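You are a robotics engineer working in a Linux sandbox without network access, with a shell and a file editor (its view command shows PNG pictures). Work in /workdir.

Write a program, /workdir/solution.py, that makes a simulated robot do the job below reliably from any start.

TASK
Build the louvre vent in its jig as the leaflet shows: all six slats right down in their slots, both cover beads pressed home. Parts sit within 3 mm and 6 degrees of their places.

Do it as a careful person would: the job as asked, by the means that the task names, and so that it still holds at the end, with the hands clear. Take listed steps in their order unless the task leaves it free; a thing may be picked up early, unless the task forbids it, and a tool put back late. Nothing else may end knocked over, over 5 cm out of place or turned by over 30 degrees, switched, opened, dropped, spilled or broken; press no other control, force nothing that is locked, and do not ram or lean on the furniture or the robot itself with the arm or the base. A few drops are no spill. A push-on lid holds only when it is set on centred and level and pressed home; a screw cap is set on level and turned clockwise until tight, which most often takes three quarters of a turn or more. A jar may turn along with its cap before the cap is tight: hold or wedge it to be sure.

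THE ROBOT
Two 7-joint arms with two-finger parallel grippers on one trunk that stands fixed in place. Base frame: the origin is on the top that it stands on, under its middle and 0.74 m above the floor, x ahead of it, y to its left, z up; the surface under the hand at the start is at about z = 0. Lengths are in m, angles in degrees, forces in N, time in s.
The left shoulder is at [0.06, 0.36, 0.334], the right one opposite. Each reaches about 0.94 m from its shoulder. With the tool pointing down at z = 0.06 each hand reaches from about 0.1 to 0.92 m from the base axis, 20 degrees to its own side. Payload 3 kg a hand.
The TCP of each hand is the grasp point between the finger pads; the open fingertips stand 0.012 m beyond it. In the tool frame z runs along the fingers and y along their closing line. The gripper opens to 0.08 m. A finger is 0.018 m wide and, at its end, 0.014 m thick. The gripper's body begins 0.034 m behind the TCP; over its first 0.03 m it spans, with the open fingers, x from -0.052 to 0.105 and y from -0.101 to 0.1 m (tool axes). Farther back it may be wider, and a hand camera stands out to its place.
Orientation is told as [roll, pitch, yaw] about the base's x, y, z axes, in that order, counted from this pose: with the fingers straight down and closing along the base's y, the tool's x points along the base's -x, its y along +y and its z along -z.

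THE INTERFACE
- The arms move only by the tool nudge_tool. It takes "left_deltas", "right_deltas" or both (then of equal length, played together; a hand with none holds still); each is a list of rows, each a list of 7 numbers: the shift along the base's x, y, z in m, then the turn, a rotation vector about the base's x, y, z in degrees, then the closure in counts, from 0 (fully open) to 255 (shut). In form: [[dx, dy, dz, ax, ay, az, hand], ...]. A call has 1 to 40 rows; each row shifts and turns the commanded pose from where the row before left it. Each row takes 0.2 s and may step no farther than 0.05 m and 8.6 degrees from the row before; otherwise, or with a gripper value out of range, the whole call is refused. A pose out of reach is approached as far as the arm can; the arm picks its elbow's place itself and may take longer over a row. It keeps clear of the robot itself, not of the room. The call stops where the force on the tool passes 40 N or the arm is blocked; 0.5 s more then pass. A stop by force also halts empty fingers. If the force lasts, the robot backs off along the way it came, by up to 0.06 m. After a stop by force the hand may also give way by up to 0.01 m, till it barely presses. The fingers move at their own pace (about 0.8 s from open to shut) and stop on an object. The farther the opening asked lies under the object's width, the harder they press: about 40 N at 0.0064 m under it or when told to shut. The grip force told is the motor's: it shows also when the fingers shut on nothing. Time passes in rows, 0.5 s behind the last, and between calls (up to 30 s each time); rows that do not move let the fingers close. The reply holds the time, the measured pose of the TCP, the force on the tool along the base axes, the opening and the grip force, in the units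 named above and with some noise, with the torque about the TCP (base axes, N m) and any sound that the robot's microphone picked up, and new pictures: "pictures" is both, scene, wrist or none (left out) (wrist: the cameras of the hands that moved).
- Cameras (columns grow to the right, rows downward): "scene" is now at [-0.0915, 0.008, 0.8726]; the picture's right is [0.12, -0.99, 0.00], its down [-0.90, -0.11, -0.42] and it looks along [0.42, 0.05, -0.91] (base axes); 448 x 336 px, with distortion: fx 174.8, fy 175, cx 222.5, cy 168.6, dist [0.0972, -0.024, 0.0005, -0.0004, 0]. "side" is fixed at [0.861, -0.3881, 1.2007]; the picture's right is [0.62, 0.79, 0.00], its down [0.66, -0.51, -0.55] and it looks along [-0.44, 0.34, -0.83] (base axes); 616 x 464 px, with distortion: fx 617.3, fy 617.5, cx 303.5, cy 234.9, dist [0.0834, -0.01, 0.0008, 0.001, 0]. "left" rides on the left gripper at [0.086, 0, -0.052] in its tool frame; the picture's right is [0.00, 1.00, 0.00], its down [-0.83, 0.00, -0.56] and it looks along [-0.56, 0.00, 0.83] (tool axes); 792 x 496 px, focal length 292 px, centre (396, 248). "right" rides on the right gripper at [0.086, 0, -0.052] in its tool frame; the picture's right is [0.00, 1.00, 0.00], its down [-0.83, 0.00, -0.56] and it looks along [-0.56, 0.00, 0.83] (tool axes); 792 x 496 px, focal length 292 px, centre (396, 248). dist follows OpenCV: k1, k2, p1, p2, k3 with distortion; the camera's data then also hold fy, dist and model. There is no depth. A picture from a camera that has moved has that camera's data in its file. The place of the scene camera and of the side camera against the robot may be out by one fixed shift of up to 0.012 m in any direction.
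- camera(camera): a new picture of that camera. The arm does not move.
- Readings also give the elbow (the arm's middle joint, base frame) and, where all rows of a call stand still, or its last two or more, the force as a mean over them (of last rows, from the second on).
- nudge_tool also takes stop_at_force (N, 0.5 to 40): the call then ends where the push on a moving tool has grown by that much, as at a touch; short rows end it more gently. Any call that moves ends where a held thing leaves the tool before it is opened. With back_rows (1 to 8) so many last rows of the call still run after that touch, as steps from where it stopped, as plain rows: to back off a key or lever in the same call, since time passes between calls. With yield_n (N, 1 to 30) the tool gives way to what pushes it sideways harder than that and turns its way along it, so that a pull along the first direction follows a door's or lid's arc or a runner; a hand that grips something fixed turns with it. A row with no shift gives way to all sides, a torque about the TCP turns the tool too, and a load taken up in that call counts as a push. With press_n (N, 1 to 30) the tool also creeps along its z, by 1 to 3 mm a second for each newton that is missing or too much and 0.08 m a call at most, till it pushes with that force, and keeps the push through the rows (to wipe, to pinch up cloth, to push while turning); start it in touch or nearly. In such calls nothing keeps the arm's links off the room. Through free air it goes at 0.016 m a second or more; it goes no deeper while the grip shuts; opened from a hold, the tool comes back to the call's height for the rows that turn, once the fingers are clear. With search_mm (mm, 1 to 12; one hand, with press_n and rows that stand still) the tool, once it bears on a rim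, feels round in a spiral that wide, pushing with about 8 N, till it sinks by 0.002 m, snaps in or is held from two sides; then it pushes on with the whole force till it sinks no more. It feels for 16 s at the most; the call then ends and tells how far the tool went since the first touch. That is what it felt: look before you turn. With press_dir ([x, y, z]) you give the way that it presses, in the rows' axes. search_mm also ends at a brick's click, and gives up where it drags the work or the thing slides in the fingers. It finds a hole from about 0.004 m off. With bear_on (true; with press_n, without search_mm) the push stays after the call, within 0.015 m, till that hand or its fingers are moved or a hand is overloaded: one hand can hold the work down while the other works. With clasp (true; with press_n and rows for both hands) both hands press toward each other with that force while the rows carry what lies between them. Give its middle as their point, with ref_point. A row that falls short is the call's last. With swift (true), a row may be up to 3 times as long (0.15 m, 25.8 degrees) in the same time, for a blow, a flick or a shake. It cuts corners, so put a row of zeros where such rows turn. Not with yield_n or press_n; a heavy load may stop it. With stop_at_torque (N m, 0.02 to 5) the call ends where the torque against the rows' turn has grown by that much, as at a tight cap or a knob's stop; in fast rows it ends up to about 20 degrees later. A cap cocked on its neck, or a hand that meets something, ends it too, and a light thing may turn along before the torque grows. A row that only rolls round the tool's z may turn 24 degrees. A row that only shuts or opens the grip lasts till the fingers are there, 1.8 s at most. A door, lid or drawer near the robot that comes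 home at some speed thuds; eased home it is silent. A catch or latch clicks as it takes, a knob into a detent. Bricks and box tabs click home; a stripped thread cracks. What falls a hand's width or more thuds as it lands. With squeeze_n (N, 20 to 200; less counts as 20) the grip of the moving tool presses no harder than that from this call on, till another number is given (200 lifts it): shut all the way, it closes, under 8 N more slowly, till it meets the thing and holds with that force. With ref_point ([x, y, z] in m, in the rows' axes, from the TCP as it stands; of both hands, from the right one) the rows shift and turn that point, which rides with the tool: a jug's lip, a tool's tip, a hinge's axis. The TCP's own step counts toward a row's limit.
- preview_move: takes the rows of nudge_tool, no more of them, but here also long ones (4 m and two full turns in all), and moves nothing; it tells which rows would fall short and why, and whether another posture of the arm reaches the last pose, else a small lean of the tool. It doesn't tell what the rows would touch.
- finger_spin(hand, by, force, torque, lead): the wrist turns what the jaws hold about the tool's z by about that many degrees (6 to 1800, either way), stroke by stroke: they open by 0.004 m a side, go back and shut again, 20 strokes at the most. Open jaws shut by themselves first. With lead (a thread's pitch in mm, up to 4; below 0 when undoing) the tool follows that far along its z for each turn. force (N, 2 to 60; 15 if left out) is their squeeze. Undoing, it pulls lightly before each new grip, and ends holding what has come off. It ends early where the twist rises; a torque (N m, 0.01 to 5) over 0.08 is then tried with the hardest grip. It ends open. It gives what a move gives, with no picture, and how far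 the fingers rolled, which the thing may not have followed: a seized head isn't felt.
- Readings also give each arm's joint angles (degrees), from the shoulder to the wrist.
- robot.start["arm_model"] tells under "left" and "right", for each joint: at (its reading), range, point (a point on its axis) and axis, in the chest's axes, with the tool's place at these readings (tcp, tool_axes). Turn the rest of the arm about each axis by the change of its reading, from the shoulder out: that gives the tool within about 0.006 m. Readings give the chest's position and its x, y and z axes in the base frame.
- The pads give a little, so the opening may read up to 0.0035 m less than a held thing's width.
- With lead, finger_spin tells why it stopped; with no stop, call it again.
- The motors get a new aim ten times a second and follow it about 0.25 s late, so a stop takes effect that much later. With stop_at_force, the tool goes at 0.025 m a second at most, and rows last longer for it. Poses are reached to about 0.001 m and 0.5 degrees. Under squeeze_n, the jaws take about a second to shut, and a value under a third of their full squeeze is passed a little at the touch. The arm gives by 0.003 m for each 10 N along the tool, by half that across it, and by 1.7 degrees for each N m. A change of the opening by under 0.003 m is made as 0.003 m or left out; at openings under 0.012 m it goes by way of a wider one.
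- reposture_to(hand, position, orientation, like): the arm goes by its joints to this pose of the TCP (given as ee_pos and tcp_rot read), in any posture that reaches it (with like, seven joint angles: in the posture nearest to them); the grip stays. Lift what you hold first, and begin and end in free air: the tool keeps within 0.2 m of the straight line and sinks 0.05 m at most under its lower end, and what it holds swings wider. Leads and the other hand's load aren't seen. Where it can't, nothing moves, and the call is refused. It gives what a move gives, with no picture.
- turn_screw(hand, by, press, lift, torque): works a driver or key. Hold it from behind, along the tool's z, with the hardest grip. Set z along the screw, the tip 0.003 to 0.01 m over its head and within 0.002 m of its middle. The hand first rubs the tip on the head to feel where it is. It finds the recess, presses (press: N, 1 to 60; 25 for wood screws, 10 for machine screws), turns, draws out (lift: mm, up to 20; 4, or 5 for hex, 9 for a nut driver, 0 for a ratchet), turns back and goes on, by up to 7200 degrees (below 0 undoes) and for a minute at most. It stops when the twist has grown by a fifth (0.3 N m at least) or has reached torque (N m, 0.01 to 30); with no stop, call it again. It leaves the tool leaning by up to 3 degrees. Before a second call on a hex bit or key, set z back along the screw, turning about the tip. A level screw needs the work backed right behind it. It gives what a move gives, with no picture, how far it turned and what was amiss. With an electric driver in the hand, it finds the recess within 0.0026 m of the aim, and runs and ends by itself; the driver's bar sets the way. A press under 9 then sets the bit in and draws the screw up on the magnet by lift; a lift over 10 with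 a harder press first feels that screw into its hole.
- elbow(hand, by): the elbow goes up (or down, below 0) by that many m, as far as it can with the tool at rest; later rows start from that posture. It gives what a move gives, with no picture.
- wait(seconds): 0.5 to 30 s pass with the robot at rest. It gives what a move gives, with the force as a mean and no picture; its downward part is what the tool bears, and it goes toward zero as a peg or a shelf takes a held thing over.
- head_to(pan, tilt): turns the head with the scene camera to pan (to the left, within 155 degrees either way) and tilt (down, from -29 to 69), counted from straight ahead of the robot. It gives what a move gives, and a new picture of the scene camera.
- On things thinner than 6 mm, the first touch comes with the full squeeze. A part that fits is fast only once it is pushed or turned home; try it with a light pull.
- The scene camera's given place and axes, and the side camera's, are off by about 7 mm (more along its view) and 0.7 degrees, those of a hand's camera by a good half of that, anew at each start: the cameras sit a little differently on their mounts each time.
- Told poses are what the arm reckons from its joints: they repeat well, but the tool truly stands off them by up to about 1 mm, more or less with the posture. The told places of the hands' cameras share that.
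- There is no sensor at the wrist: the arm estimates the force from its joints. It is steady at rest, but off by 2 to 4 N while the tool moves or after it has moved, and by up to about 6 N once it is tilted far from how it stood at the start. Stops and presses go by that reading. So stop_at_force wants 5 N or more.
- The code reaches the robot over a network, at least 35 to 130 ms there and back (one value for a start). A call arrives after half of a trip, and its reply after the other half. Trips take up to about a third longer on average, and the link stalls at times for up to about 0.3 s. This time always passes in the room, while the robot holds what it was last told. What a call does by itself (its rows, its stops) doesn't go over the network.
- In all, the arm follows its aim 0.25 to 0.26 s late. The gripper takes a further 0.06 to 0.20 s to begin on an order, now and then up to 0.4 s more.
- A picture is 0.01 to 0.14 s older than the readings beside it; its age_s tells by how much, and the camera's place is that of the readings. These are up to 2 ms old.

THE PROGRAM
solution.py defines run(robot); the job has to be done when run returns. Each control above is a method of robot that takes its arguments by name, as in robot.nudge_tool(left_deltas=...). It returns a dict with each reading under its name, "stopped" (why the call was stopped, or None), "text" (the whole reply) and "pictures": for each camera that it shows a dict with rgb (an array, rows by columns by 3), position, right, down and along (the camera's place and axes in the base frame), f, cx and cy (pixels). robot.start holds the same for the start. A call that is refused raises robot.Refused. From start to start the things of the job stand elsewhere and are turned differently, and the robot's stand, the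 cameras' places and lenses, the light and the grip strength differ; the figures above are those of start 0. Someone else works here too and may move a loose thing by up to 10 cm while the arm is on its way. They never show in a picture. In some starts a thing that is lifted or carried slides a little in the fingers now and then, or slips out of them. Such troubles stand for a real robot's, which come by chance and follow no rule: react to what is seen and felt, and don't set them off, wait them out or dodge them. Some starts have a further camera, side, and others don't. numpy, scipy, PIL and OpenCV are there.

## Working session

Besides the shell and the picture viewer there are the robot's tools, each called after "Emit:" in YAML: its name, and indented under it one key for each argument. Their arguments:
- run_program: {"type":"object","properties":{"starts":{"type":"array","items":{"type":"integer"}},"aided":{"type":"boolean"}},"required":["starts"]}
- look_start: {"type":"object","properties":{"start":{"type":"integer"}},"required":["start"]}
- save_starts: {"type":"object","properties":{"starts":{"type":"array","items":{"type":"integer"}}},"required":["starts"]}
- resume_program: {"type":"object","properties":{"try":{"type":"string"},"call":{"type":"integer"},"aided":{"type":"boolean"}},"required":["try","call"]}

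Start 0 reads:
time_s: 0.0
left_ee_pos: [0.5264, 0.3332, 0.3634]
left_tcp_rot: [0.0, 0.0, 0.0]
left_ft_force: [-0.1, -0.2, 0.0]
left_torque: [0.0, -0.02, -0.01]
left_opening: 0.0799
left_grip_force: 0.0
left_joint angles: [-1.6, -15.2, 4.6, 130.6, 1.3, 64.6, 2.3]
left_elbow: [0.0568, 0.3529, 0.661]
right_ee_pos: [0.5315, -0.1614, 0.3471]
right_tcp_rot: [0.0, 0.0, 0.0]
right_ft_force: [0.2, -0.1, 0.0]
right_torque: [0.0, 0.02, 0.0]
right_opening: 0.0799
right_grip_force: 0.1
right_joint angles: [17.0, -6.8, 5.6, 124.2, 0.8, 62.6, 22.2]
right_elbow: [0.1001, -0.3391, 0.658]
chest position: [-0.0, 0.0001, 0.334]
chest axes: [[1.0, 0.0, 0.0], [0.0, 1.0, 0.0], [0.0, 0.0, 1.0]]
head pan, tilt: [6.7, 65.1]
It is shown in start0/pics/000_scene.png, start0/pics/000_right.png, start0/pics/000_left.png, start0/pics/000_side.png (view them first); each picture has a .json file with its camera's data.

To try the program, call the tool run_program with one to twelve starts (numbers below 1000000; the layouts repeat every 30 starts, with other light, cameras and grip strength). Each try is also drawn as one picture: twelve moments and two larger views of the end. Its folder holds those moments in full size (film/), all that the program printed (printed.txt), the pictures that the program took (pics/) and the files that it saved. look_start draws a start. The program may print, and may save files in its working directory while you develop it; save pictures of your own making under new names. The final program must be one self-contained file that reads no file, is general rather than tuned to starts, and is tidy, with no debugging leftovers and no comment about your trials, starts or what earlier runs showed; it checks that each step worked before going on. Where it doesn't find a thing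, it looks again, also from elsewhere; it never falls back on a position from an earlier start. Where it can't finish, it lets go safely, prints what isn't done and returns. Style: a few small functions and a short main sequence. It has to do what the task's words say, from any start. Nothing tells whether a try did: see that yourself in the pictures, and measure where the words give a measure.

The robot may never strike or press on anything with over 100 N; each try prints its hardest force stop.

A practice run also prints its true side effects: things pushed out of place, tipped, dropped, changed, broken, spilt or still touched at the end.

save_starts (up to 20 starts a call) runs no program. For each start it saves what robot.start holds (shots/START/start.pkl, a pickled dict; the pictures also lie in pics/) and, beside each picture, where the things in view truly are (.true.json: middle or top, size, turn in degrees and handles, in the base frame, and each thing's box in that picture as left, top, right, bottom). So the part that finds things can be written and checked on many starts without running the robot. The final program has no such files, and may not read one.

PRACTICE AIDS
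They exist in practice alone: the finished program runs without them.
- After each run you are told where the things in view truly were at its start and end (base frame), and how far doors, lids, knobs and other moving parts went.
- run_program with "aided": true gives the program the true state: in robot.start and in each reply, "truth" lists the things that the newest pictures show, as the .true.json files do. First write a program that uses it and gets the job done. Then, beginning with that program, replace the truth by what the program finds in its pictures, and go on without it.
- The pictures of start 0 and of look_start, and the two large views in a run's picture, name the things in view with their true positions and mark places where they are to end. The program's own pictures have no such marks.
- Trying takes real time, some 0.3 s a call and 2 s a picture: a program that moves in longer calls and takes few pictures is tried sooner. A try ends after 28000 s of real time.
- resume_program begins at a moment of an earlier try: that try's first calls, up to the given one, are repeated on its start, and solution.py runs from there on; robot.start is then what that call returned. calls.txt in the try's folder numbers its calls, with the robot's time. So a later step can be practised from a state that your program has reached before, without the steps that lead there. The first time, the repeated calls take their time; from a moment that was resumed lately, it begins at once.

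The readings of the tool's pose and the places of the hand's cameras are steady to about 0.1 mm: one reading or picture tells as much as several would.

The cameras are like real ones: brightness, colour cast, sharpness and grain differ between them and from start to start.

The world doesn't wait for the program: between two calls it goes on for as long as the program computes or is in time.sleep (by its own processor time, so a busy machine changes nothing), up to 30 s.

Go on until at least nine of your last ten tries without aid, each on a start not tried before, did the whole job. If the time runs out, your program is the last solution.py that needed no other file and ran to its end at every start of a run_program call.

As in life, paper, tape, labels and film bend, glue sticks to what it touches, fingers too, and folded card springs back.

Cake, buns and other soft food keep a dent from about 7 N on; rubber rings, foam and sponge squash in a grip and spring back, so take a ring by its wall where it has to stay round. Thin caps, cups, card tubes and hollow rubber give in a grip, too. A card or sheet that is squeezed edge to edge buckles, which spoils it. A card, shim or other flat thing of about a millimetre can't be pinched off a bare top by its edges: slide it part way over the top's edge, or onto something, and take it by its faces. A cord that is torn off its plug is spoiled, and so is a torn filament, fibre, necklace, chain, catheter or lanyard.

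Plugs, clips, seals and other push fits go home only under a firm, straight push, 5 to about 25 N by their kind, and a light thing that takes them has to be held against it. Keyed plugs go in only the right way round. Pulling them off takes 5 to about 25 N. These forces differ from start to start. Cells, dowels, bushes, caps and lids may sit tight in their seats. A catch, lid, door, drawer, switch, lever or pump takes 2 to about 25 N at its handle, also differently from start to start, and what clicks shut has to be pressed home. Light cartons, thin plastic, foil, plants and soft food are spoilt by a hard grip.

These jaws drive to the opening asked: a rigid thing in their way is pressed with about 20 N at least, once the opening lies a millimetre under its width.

```bash
cd /workdir; ls -laR . | head -50; cat start0/pics/*.json; nproc; free -g; python3 -c "import cv2, scipy, numpy; print(cv2.__version__, scipy.__version__, numpy.__version__)"
```

```text
.:
total 16
drwxr-xr-x  4 agent agent 4096 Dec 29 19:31 .
drwxr-xr-x 22 root  root  4096 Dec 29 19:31 ..
drwxr-xr-x  2 agent agent 4096 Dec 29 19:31 pics
drwxr-xr-x  3 agent agent 4096 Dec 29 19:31 start0

./pics:
total 8
drwxr-xr-x 2 agent agent 4096 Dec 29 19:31 .
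drwxr-xr-x 4 agent agent 4096 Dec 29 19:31 ..

./start0:
total 12
drwxr-xr-x 3 agent agent 4096 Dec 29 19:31 .
drwxr-xr-x 4 agent agent 4096 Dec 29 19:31 ..
drwxr-xr-x 2 agent agent 4096 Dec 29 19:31 pics

./start0/pics:
total 1764
drwxr-xr-x 2 agent agent   4096 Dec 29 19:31 .
drwxr-xr-x 3 agent agent   4096 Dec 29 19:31 ..
-rw-r--r-- 1 agent agent    193 Jan  1  1970 000_left.json
-rw-r--r-- 1 agent agent 596792 Jan  1  1970 000_left.png
-rw-r--r-- 1 agent agent    195 Jan  1  1970 000_right.json
-rw-r--r-- 1 agent agent 462119 Jan  1  1970 000_right.png
-rw-r--r-- 1 agent agent    275 Jan  1  1970 000_scene.json
-rw-r--r-- 1 agent agent 226633 Jan  1  1970 000_scene.png
-rw-r--r-- 1 agent agent    271 Jan  1  1970 000_side.json
-rw-r--r-- 1 agent agent 488484 Jan  1  1970 000_side.png
{"position": [0.4406, 0.3332, 0.4158], "right": [-0.0007, 1.0, 0.0002], "down": [0.827, 0.0005, 0.5622], "along": [0.5622, 0.0006, -0.827], "f": 291.9, "cx": 396.0, "cy": 248.0, "age_s": 0.017}{"position": [0.4443, -0.1619, 0.399], "right": [-0.0008, 1.0, 0.0008], "down": [0.8269, 0.0002, 0.5623], "along": [0.5623, 0.0011, -0.8269], "f": 291.9, "cx": 396.0, "cy": 248.0, "age_s": 0.044}{"position": [-0.0915, 0.008, 0.8726], "right": [0.1164, -0.9932, 0.0], "down": [-0.9011, -0.1056, -0.4205], "along": [0.4176, 0.049, -0.9073], "f": 174.8, "cx": 222.5, "cy": 168.6, "fy": 175.0, "dist": [0.0972, -0.024, 0.0005, -0.0004, 0], "model": "radial", "age_s": 0.024}{"position": [0.861, -0.3881, 1.2007], "right": [0.6153, 0.7883, 0.0], "down": [0.6563, -0.5122, -0.554], "along": [-0.4367, 0.3409, -0.8325], "f": 617.3, "cx": 303.5, "cy": 234.9, "fy": 617.5, "dist": [0.0834, -0.01, 0.0008, 0.001, 0], "model": "radial", "age_s": 0.094}2
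               total        used        free      shared  buff/cache   available
Mem:               3           0           3           0           0           3
Swap:              0           0           0
4.12.0 1.16.1 2.3.5
```

View /workdir/start0/pics/000_scene.png

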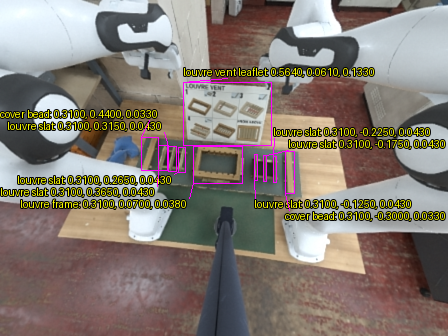

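View /workdir/start0/pics/000_right.png

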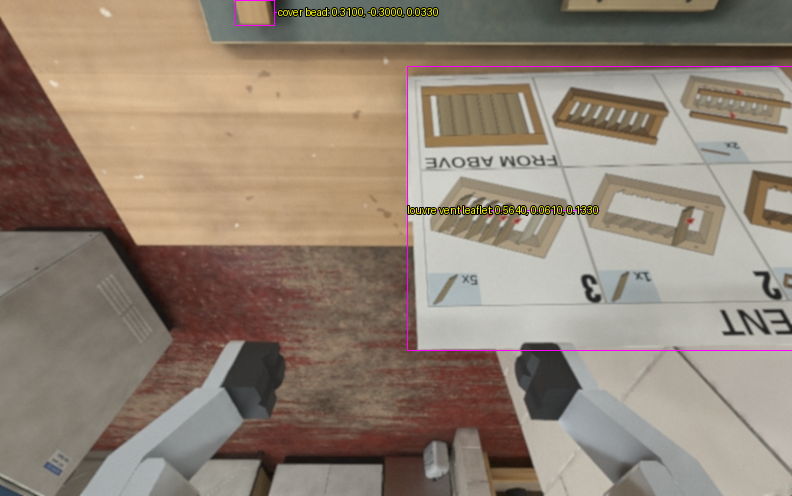

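View /workdir/start0/pics/000_left.png

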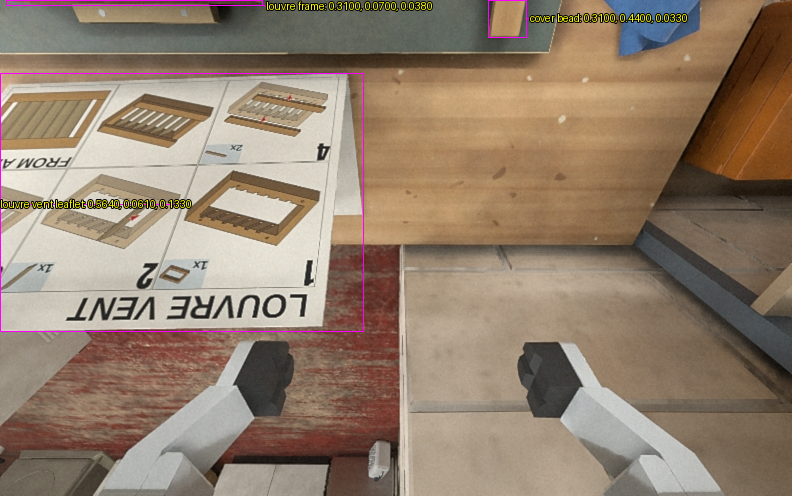

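View /workdir/start0/pics/000_side.png

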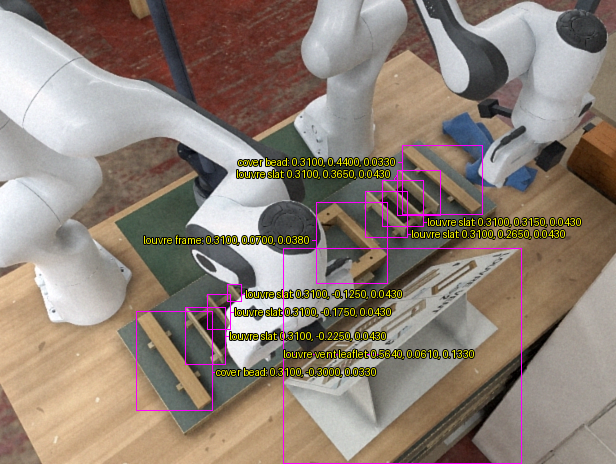

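Emit:
save_starts:
  starts: [0,1,2,3,4,5,6,7,8,9,10,11,12,13,14,15,16,17,18,19]

```text
shots/0: start.pkl, pics/000_scene.true.json, pics/000_right.true.json, pics/000_left.true.json, pics/000_side.true.json
shots/1: start.pkl, pics/000_scene.true.json, pics/000_right.true.json, pics/000_left.true.json, pics/000_side.true.json
shots/2: start.pkl, pics/000_scene.true.json, pics/000_right.true.json, pics/000_left.true.json, pics/000_side.true.json
shots/3: start.pkl, pics/000_scene.true.json, pics/000_right.true.json, pics/000_left.true.json, pics/000_side.true.json
shots/4: start.pkl, pics/000_scene.true.json, pics/000_right.true.json, pics/000_left.true.json, pics/000_side.true.json
shots/5: start.pkl, pics/000_scene.true.json, pics/000_right.true.json, pics/000_left.true.json, pics/000_side.true.json
shots/6: start.pkl, pics/000_scene.true.json, pics/000_right.true.json, pics/000_left.true.json, pics/000_side.true.json
shots/7: start.pkl, pics/000_scene.true.json, pics/000_right.true.json, pics/000_left.true.json, pics/000_side.true.json
shots/8: start.pkl, pics/000_scene.true.json, pics/000_right.true.json, pics/000_left.true.json, pics/000_side.true.json
shots/9: start.pkl, pics/000_scene.true.json, pics/000_right.true.json, pics/000_left.true.json, pics/000_side.true.json
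shots/10: start.pkl, pics/000_scene.true.json, pics/000_right.true.json, pics/000_left.true.json, pics/000_side.true.json
shots/11: start.pkl, pics/000_scene.true.json, pics/000_right.true.json, pics/000_left.true.json, pics/000_side.true.json
shots/12: start.pkl, pics/000_scene.true.json, pics/000_right.true.json, pics/000_left.true.json, pics/000_side.true.json
shots/13: start.pkl, pics/000_scene.true.json, pics/000_right.true.json, pics/000_left.true.json, pics/000_side.true.json
shots/14: start.pkl, pics/000_scene.true.json, pics/000_right.true.json, pics/000_left.true.json, pics/000_side.true.json
shots/15: start.pkl, pics/000_scene.true.json, pics/000_right.true.json, pics/000_left.true.json, pics/000_side.true.json
shots/16: start.pkl, pics/000_scene.true.json, pics/000_right.true.json, pics/000_left.true.json, pics/000_side.true.json
shots/17: start.pkl, pics/000_scene.true.json, pics/000_right.true.json, pics/000_left.true.json, pics/000_side.true.json
shots/18: start.pkl, pics/000_scene.true.json, pics/000_right.true.json, pics/000_left.true.json, pics/000_side.true.json
shots/19: start.pkl, pics/000_scene.true.json, pics/000_right.true.json, pics/000_left.true.json, pics/000_side.true.json
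```

Emit:
look_start:
  start: 1

```text
time_s: 0.0
left_ee_pos: [0.5919, 0.2927, 0.3375]
left_tcp_rot: [0.0, 0.0, 0.0]
left_ft_force: [-0.1, 0.0, 0.0]
left_torque: [-0.01, -0.03, 0.03]
left_opening: 0.0801
left_grip_force: 0.0
left_joint angles: [4.5, -2.1, 2.7, 120.2, 0.1, 61.9, 7.2]
left_elbow: [0.13, 0.351, 0.6531]
right_ee_pos: [0.6075, -0.2789, 0.3637]
right_tcp_rot: [0.0, 0.0, 0.0]
right_ft_force: [0.0, 0.1, 0.1]
right_torque: [-0.04, 0.01, 0.0]
right_opening: 0.0801
right_grip_force: 0.0
right_joint angles: [5.2, -0.3, 3.3, 114.1, 0.0, 66.2, 8.4]
right_elbow: [0.1399, -0.348, 0.6501]
chest position: [-0.0001, -0.0001, 0.3341]
chest axes: [[1.0, 0.0, 0.0], [0.0, 1.0, 0.0], [0.0, 0.0, 1.0]]
pictures: runs/002_start1/pics/000_scene.png, runs/002_start1/pics/000_right.png, runs/002_start1/pics/000_left.png, runs/002_start1/pics/000_side.png
```

```bash
cd /workdir; cat shots/0/pics/000_scene.true.json; echo; ls shots/*/pics | head -40; python3 -c "
import pickle
d=pickle.load(open('shots/0/start.pkl','rb'))
for k,v in d.items():
    if k!='pictures': print(k, v)
for k,v in d['pictures'].items(): print(k, {a:(b if a!='rgb' else b.shape) for a,b in v.items()})
"
```

```text
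{"time_s": 0.0, "things": [{"name": "louvre slat", "centre": [0.31, 0.265, 0.043], "size": [0.006, 0.131, 0.04], "yaw": -90.0, "tilt": 0, "foot_top_z": [0.023, 0.063], "box": [178, 147, 185, 172]}, {"name": "louvre slat", "centre": [0.31, 0.315, 0.043], "size": [0.006, 0.131, 0.04], "yaw": -90.0, "tilt": 0, "foot_top_z": [0.023, 0.063], "box": [168, 146, 176, 171]}, {"name": "louvre slat", "centre": [0.31, 0.365, 0.043], "size": [0.006, 0.131, 0.04], "yaw": -90.0, "tilt": 0, "foot_top_z": [0.023, 0.063], "box": [158, 145, 167, 170]}, {"name": "louvre slat", "centre": [0.31, -0.125, 0.043], "size": [0.006, 0.131, 0.04], "yaw": -90.0, "tilt": 0, "foot_top_z": [0.023, 0.063], "box": [254, 154, 257, 180]}, {"name": "louvre slat", "centre": [0.31, -0.175, 0.043], "size": [0.006, 0.131, 0.04], "yaw": -90.0, "tilt": 0, "foot_top_z": [0.023, 0.063], "box": [263, 155, 266, 181]}, {"name": "louvre slat", "centre": [0.31, -0.225, 0.043], "size": [0.006, 0.131, 0.04], "yaw": -90.0, "tilt": 0, "foot_top_z": [0.023, 0.063], "box": [273, 156, 276, 182]}, {"name": "cover bead", "centre": [0.31, -0.3, 0.033], "size": [0.236, 0.03, 0.02], "yaw": 0.0, "tilt": 0, "foot_top_z": [0.023, 0.043], "box": [285, 151, 294, 193]}, {"name": "cover bead", "centre": [0.31, 0.44, 0.033], "size": [0.236, 0.03, 0.02], "yaw": 0.0, "tilt": 0, "foot_top_z": [0.023, 0.043], "box": [141, 137, 158, 170]}, {"name": "louvre vent leaflet", "centre": [0.564, 0.061, 0.133], "size": [0.42, 0.193, 0.265], "yaw": -88.0, "tilt": 0, "foot_top_z": [0.0, 0.265], "box": [183, 82, 271, 145]}, {"name": "louvre frame", "centre": [0.31, 0.07, 0.038], "size": [0.236, 0.178, 0.036], "yaw": -90.0, "tilt": 0, "foot_top_z": [0.02, 0.056], "box": [193, 146, 242, 183]}]}
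shots/0/pics:
000_left.json
000_left.png
000_left.true.json
000_right.json
000_right.png
000_right.true.json
000_scene.json
000_scene.png
000_scene.true.json
000_side.json
000_side.png
000_side.true.json

shots/1/pics:
000_left.json
000_left.png
000_left.true.json
000_right.json
000_right.png
000_right.true.json
000_scene.json
000_scene.png
000_scene.true.json
000_side.json
000_side.png
000_side.true.json

shots/10/pics:
000_left.json
000_left.png
000_left.true.json
000_right.json
000_right.png
000_right.true.json
000_scene.json
000_scene.png
000_scene.true.json
000_side.json
000_side.png
stopped None
text time_s: 0.0
left_ee_pos: [0.5264, 0.3332, 0.3634]
left_tcp_rot: [0.0, 0.0, 0.0]
left_ft_force: [-0.1, -0.2, 0.0]
left_torque: [0.0, -0.02, -0.01]
left_opening: 0.0799
left_grip_force: 0.0
left_joint angles: [-1.6, -15.2, 4.6, 130.6, 1.3, 64.6, 2.3]
left_elbow: [0.0568, 0.3529, 0.661]
right_ee_pos: [0.5315, -0.1614, 0.3471]
right_tcp_rot: [0.0, 0.0, 0.0]
right_ft_force: [0.2, -0.1, 0.0]
right_torque: [0.0, 0.02, 0.0]
right_opening: 0.0799
right_grip_force: 0.1
right_joint angles: [17.0, -6.8, 5.6, 124.2, 0.8, 62.6, 22.2]
right_elbow: [0.1001, -0.3391, 0.658]
chest position: [-0.0, 0.0001, 0.334]
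chest axes: [[1.0, 0.0, 0.0], [0.0, 1.0, 0.0], [0.0, 0.0, 1.0]]
head pan, tilt: [6.7, 65.1]
time_s 0.0
left_ee_pos [0.5264, 0.3332, 0.3634]
left_tcp_rot [0.0, 0.0, 0.0]
left_ft_force [-0.1, -0.2, 0.0]
left_torque [0.0, -0.02, -0.01]
left_opening 0.0799
left_grip_force 0.0
left_joint angles [-1.6, -15.2, 4.6, 130.6, 1.3, 64.6, 2.3]
left_elbow [0.0568, 0.3529, 0.661]
right_ee_pos [0.5315, -0.1614, 0.3471]
right_tcp_rot [0.0, 0.0, 0.0]
right_ft_force [0.2, -0.1, 0.0]
right_torque [0.0, 0.02, 0.0]
right_opening 0.0799
right_grip_force 0.1
right_joint angles [17.0, -6.8, 5.6, 124.2, 0.8, 62.6, 22.2]
right_elbow [0.1001, -0.3391, 0.658]
chest position [-0.0, 0.0001, 0.334]
chest axes [[1.0, 0.0, 0.0], [0.0, 1.0, 0.0], [0.0, 0.0, 1.0]]
head pan, tilt [6.7, 65.1]
arm_model {'left': {'at': [-1.6, -15.23, 4.56, 130.56, 1.32, 64.61, 2.26], 'range': [[-164.0, 164.0], [-99.0, 99.0], [-164.0, 164.0], [6.0, 174.0], [-164.0, 164.0], [-33.0, 179.0], [-209.0, 119.0]], 'point': [[0.06, 0.36, 0.0], [0.06, 0.36, 0.0], [-0.023, 0.3577, 0.3049], [0.0565, 0.3533, 0.3265], [0.4385, 0.3365, 0.2365], [0.4385, 0.3365, 0.2365], [0.5264, 0.3331, 0.1296]], 'axis': [[0.0, 0.0, -1.0], [-0.0279, 0.9996, 0.0], [0.2626, 0.0073, -0.9649], [0.0488, 0.9986, 0.0209], [-0.9029, 0.0352, 0.4285], [0.039, 0.9992, 0.0], [-0.0004, 0.0, 1.0]], 'slides': [False, False, False, False, False, False, False], 'tcp': [0.5265, 0.3331, 0.0296], 'tool_axes': [[-1.0, -0.0005, -0.0004], [-0.0005, 1.0, 0.0], [0.0004, 0.0, -1.0]]}, 'right': {'at': [17.05, -6.84, 5.62, 124.21, 0.77, 62.55, 22.22], 'range': [[-164.0, 164.0], [-99.0, 99.0], [-164.0, 164.0], [6.0, 174.0], [-164.0, 164.0], [-33.0, 179.0], [-209.0, 119.0]], 'point': [[0.06, -0.36, 0.0], [0.06, -0.36, 0.0], [0.024, -0.371, 0.3138], [0.0996, -0.3394, 0.3236], [0.4498, -0.1948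, 0.2201], [0.4498, -0.1948, 0.2201], [0.5313, -0.1614, 0.1132]], 'axis': [[0.0, 0.0, 1.0], [-0.2931, 0.9561, 0.0], [-0.1139, -0.0349, 0.9929], [-0.3846, 0.923, -0.0117], [0.8216, 0.3365, -0.4602], [-0.3789, 0.9254, 0.0003], [0.0007, 0.0006, -1.0]], 'slides': [False, False, False, False, False, False, False], 'tcp': [0.5314, -0.1613, 0.0132], 'tool_axes': [[-1.0, -0.0008, -0.0007], [-0.0008, 1.0, 0.0006], [0.0007, 0.0006, -1.0]]}}
scene {'position': array([-0.0915,  0.008 ,  0.8726]), 'right': array([ 0.1164, -0.9932,  0.    ]), 'down': array([-0.9011, -0.1056, -0.4205]), 'along': array([ 0.4176,  0.049 , -0.9073]), 'f': 174.8, 'cx': 222.5, 'cy': 168.6, 'fy': 175.0, 'dist': array([ 0.0972, -0.024 ,  0.0005, -0.0004,  0.    ]), 'model': 'radial', 'age_s': 0.024, 'rgb': (336, 448, 3)}
right {'position': array([ 0.4443, -0.1619,  0.399 ]), 'right': array([-8.e-04,  1.e+00,  8.e-04]), 'down': array([8.269e-01, 2.000e-04, 5.623e-01]), 'along': array([ 0.5623,  0.0011, -0.8269]), 'f': 291.9, 'cx': 396.0, 'cy': 248.0, 'age_s': 0.044, 'rgb': (496, 792, 3)}
left {'position': array([0.4406, 0.3332, 0.4158]), 'right': array([-7.e-04,  1.e+00,  2.e-04]), 'down': array([8.270e-01, 5.000e-04, 5.622e-01]), 'along': array([ 5.622e-01,  6.000e-04, -8.270e-01]), 'f': 291.9, 'cx': 396.0, 'cy': 248.0, 'age_s': 0.017, 'rgb': (496, 792, 3)}
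side {'position': array([ 0.861 , -0.3881,  1.2007]), 'right': array([0.6153, 0.7883, 0.    ]), 'down': array([ 0.6563, -0.5122, -0.554 ]), 'along': array([-0.4367,  0.3409, -0.8325]), 'f': 617.3, 'cx': 303.5, 'cy': 234.9, 'fy': 617.5, 'dist': array([ 0.0834, -0.01  ,  0.0008,  0.001 ,  0.    ]), 'model': 'radial', 'age_s': 0.094, 'rgb': (464, 616, 3)}
```

View /workdir/runs/002_start1/pics/000_side.png

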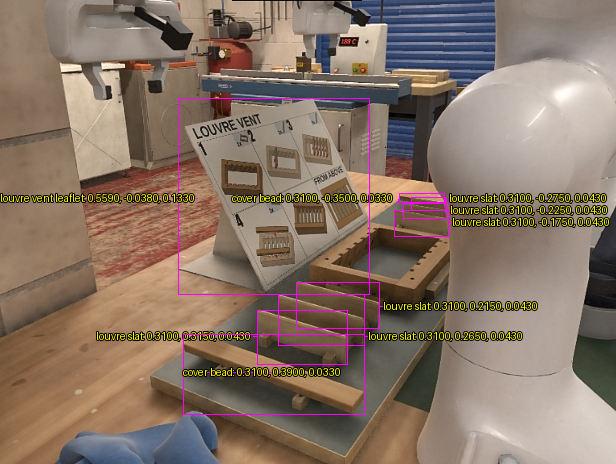

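Emit:
save_starts:
  starts: [20,21,22,23,24,25,26,27,28,29]

```text
shots/20: start.pkl, pics/000_scene.true.json, pics/000_right.true.json, pics/000_left.true.json, pics/000_side.true.json
shots/21: start.pkl, pics/000_scene.true.json, pics/000_right.true.json, pics/000_left.true.json, pics/000_side.true.json
shots/22: start.pkl, pics/000_scene.true.json, pics/000_right.true.json, pics/000_left.true.json, pics/000_side.true.json
shots/23: start.pkl, pics/000_scene.true.json, pics/000_right.true.json, pics/000_left.true.json, pics/000_side.true.json
shots/24: start.pkl, pics/000_scene.true.json, pics/000_right.true.json, pics/000_left.true.json, pics/000_side.true.json
shots/25: start.pkl, pics/000_scene.true.json, pics/000_right.true.json, pics/000_left.true.json, pics/000_side.true.json
shots/26: start.pkl, pics/000_scene.true.json, pics/000_right.true.json, pics/000_left.true.json, pics/000_side.true.json
shots/27: start.pkl, pics/000_scene.true.json, pics/000_right.true.json, pics/000_left.true.json, pics/000_side.true.json
shots/28: start.pkl, pics/000_scene.true.json, pics/000_right.true.json, pics/000_left.true.json, pics/000_side.true.json
shots/29: start.pkl, pics/000_scene.true.json, pics/000_right.true.json, pics/000_left.true.json, pics/000_side.true.json
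```

```bash
cd /workdir; python3 -c "
import json,pickle,glob
for s in range(30):
    d=pickle.load(open(f'shots/{s}/start.pkl','rb'))
    t=json.load(open(f'shots/{s}/pics/000_scene.true.json'))['things']
    print(s, list(d['pictures']), d['left_ee_pos'], d['right_ee_pos'], d['text'].split('\n')[-1], d['chest position'])
    for x in t:
        if x['name']!='louvre slat': print('   ',x['name'],x['centre'],x['size'],x['yaw'],x['tilt'])
    print('    slats',[ (x['centre'],x['yaw']) for x in t if x['name']=='louvre slat'], set(tuple(x['size']) for x in t if x['name']=='louvre slat'))
"
```

```text
0 ['scene', 'right', 'left', 'side'] [0.5264, 0.3332, 0.3634] [0.5315, -0.1614, 0.3471] head pan, tilt: [6.7, 65.1] [-0.0, 0.0001, 0.334]
    cover bead [0.31, -0.3, 0.033] [0.236, 0.03, 0.02] 0.0 0
    cover bead [0.31, 0.44, 0.033] [0.236, 0.03, 0.02] 0.0 0
    louvre vent leaflet [0.564, 0.061, 0.133] [0.42, 0.193, 0.265] -88.0 0
    louvre frame [0.31, 0.07, 0.038] [0.236, 0.178, 0.036] -90.0 0
    slats [([0.31, 0.265, 0.043], -90.0), ([0.31, 0.315, 0.043], -90.0), ([0.31, 0.365, 0.043], -90.0), ([0.31, -0.125, 0.043], -90.0), ([0.31, -0.175, 0.043], -90.0), ([0.31, -0.225, 0.043], -90.0)] {(0.006, 0.131, 0.04)}
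1 ['scene', 'right', 'left', 'side'] [0.5919, 0.2927, 0.3375] [0.6075, -0.2789, 0.3637] chest axes: [[1.0, 0.0, 0.0], [0.0, 1.0, 0.0], [0.0, 0.0, 1.0]] [-0.0001, -0.0001, 0.3341]
    cover bead [0.31, -0.35, 0.033] [0.236, 0.03, 0.02] 0.0 0
    cover bead [0.31, 0.39, 0.033] [0.236, 0.03, 0.02] 0.0 0
    louvre vent leaflet [0.559, -0.038, 0.133] [0.42, 0.193, 0.265] -90.0 0
    slats [([0.31, 0.215, 0.043], -90.0), ([0.31, 0.265, 0.043], -90.0), ([0.31, 0.315, 0.043], -90.0), ([0.31, -0.175, 0.043], -90.0), ([0.31, -0.225, 0.043], -90.0), ([0.31, -0.275, 0.043], -90.0)] {(0.006, 0.131, 0.04)}
2 ['scene', 'right', 'left', 'side'] [0.5018, 0.2494, 0.3022] [0.5233, -0.1881, 0.2976] chest axes: [[1.0, 0.0, 0.0], [0.0, 1.0, 0.0], [0.0, 0.0, 1.0]] [0.0001, -0.0001, 0.334]
    cover bead [0.31, -0.35, 0.033] [0.236, 0.03, 0.02] 0.0 0
    cover bead [0.31, 0.39, 0.033] [0.236, 0.03, 0.02] 0.0 0
    louvre vent leaflet [0.576, -0.082, 0.133] [0.42, 0.193, 0.265] -90.0 0
    louvre frame [0.31, 0.02, 0.038] [0.236, 0.178, 0.036] -90.0 0
    louvre vent kit board [0.31, 0.02, 0.018] [0.86, 0.265, 0.036] -90.0 0
    slats [([0.31, 0.215, 0.043], -90.0), ([0.31, 0.265, 0.043], -90.0), ([0.31, 0.315, 0.043], -90.0), ([0.31, -0.175, 0.043], -90.0), ([0.31, -0.225, 0.043], -90.0), ([0.31, -0.275, 0.043], -90.0)] {(0.006, 0.131, 0.04)}
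3 ['scene', 'right', 'left', 'side'] [0.4707, 0.3277, 0.3267] [0.5195, -0.1895, 0.3333] chest axes: [[1.0, 0.0, 0.0], [0.0, 1.0, 0.0], [0.0, 0.0, 1.0]] [0.0001, -0.0001, 0.3339]
    cover bead [0.36, -0.3, 0.033] [0.236, 0.03, 0.02] 0.0 0
    cover bead [0.36, 0.44, 0.033] [0.236, 0.03, 0.02] 0.0 0
    louvre vent leaflet [0.643, 0.039, 0.133] [0.42, 0.193, 0.265] -91.0 0
    louvre frame [0.36, 0.07, 0.038] [0.236, 0.178, 0.036] -90.0 0
    louvre vent kit board [0.36, 0.07, 0.018] [0.86, 0.265, 0.036] -90.0 0Traceback (most recent call last):
  File "<string>", line 8, in <module>
    if x['name']!='louvre slat': print('   ',x['name'],x['centre'],x['size'],x['yaw'],x['tilt'])
                                                                   ~^^^^^^^^
KeyError: 'size'
```

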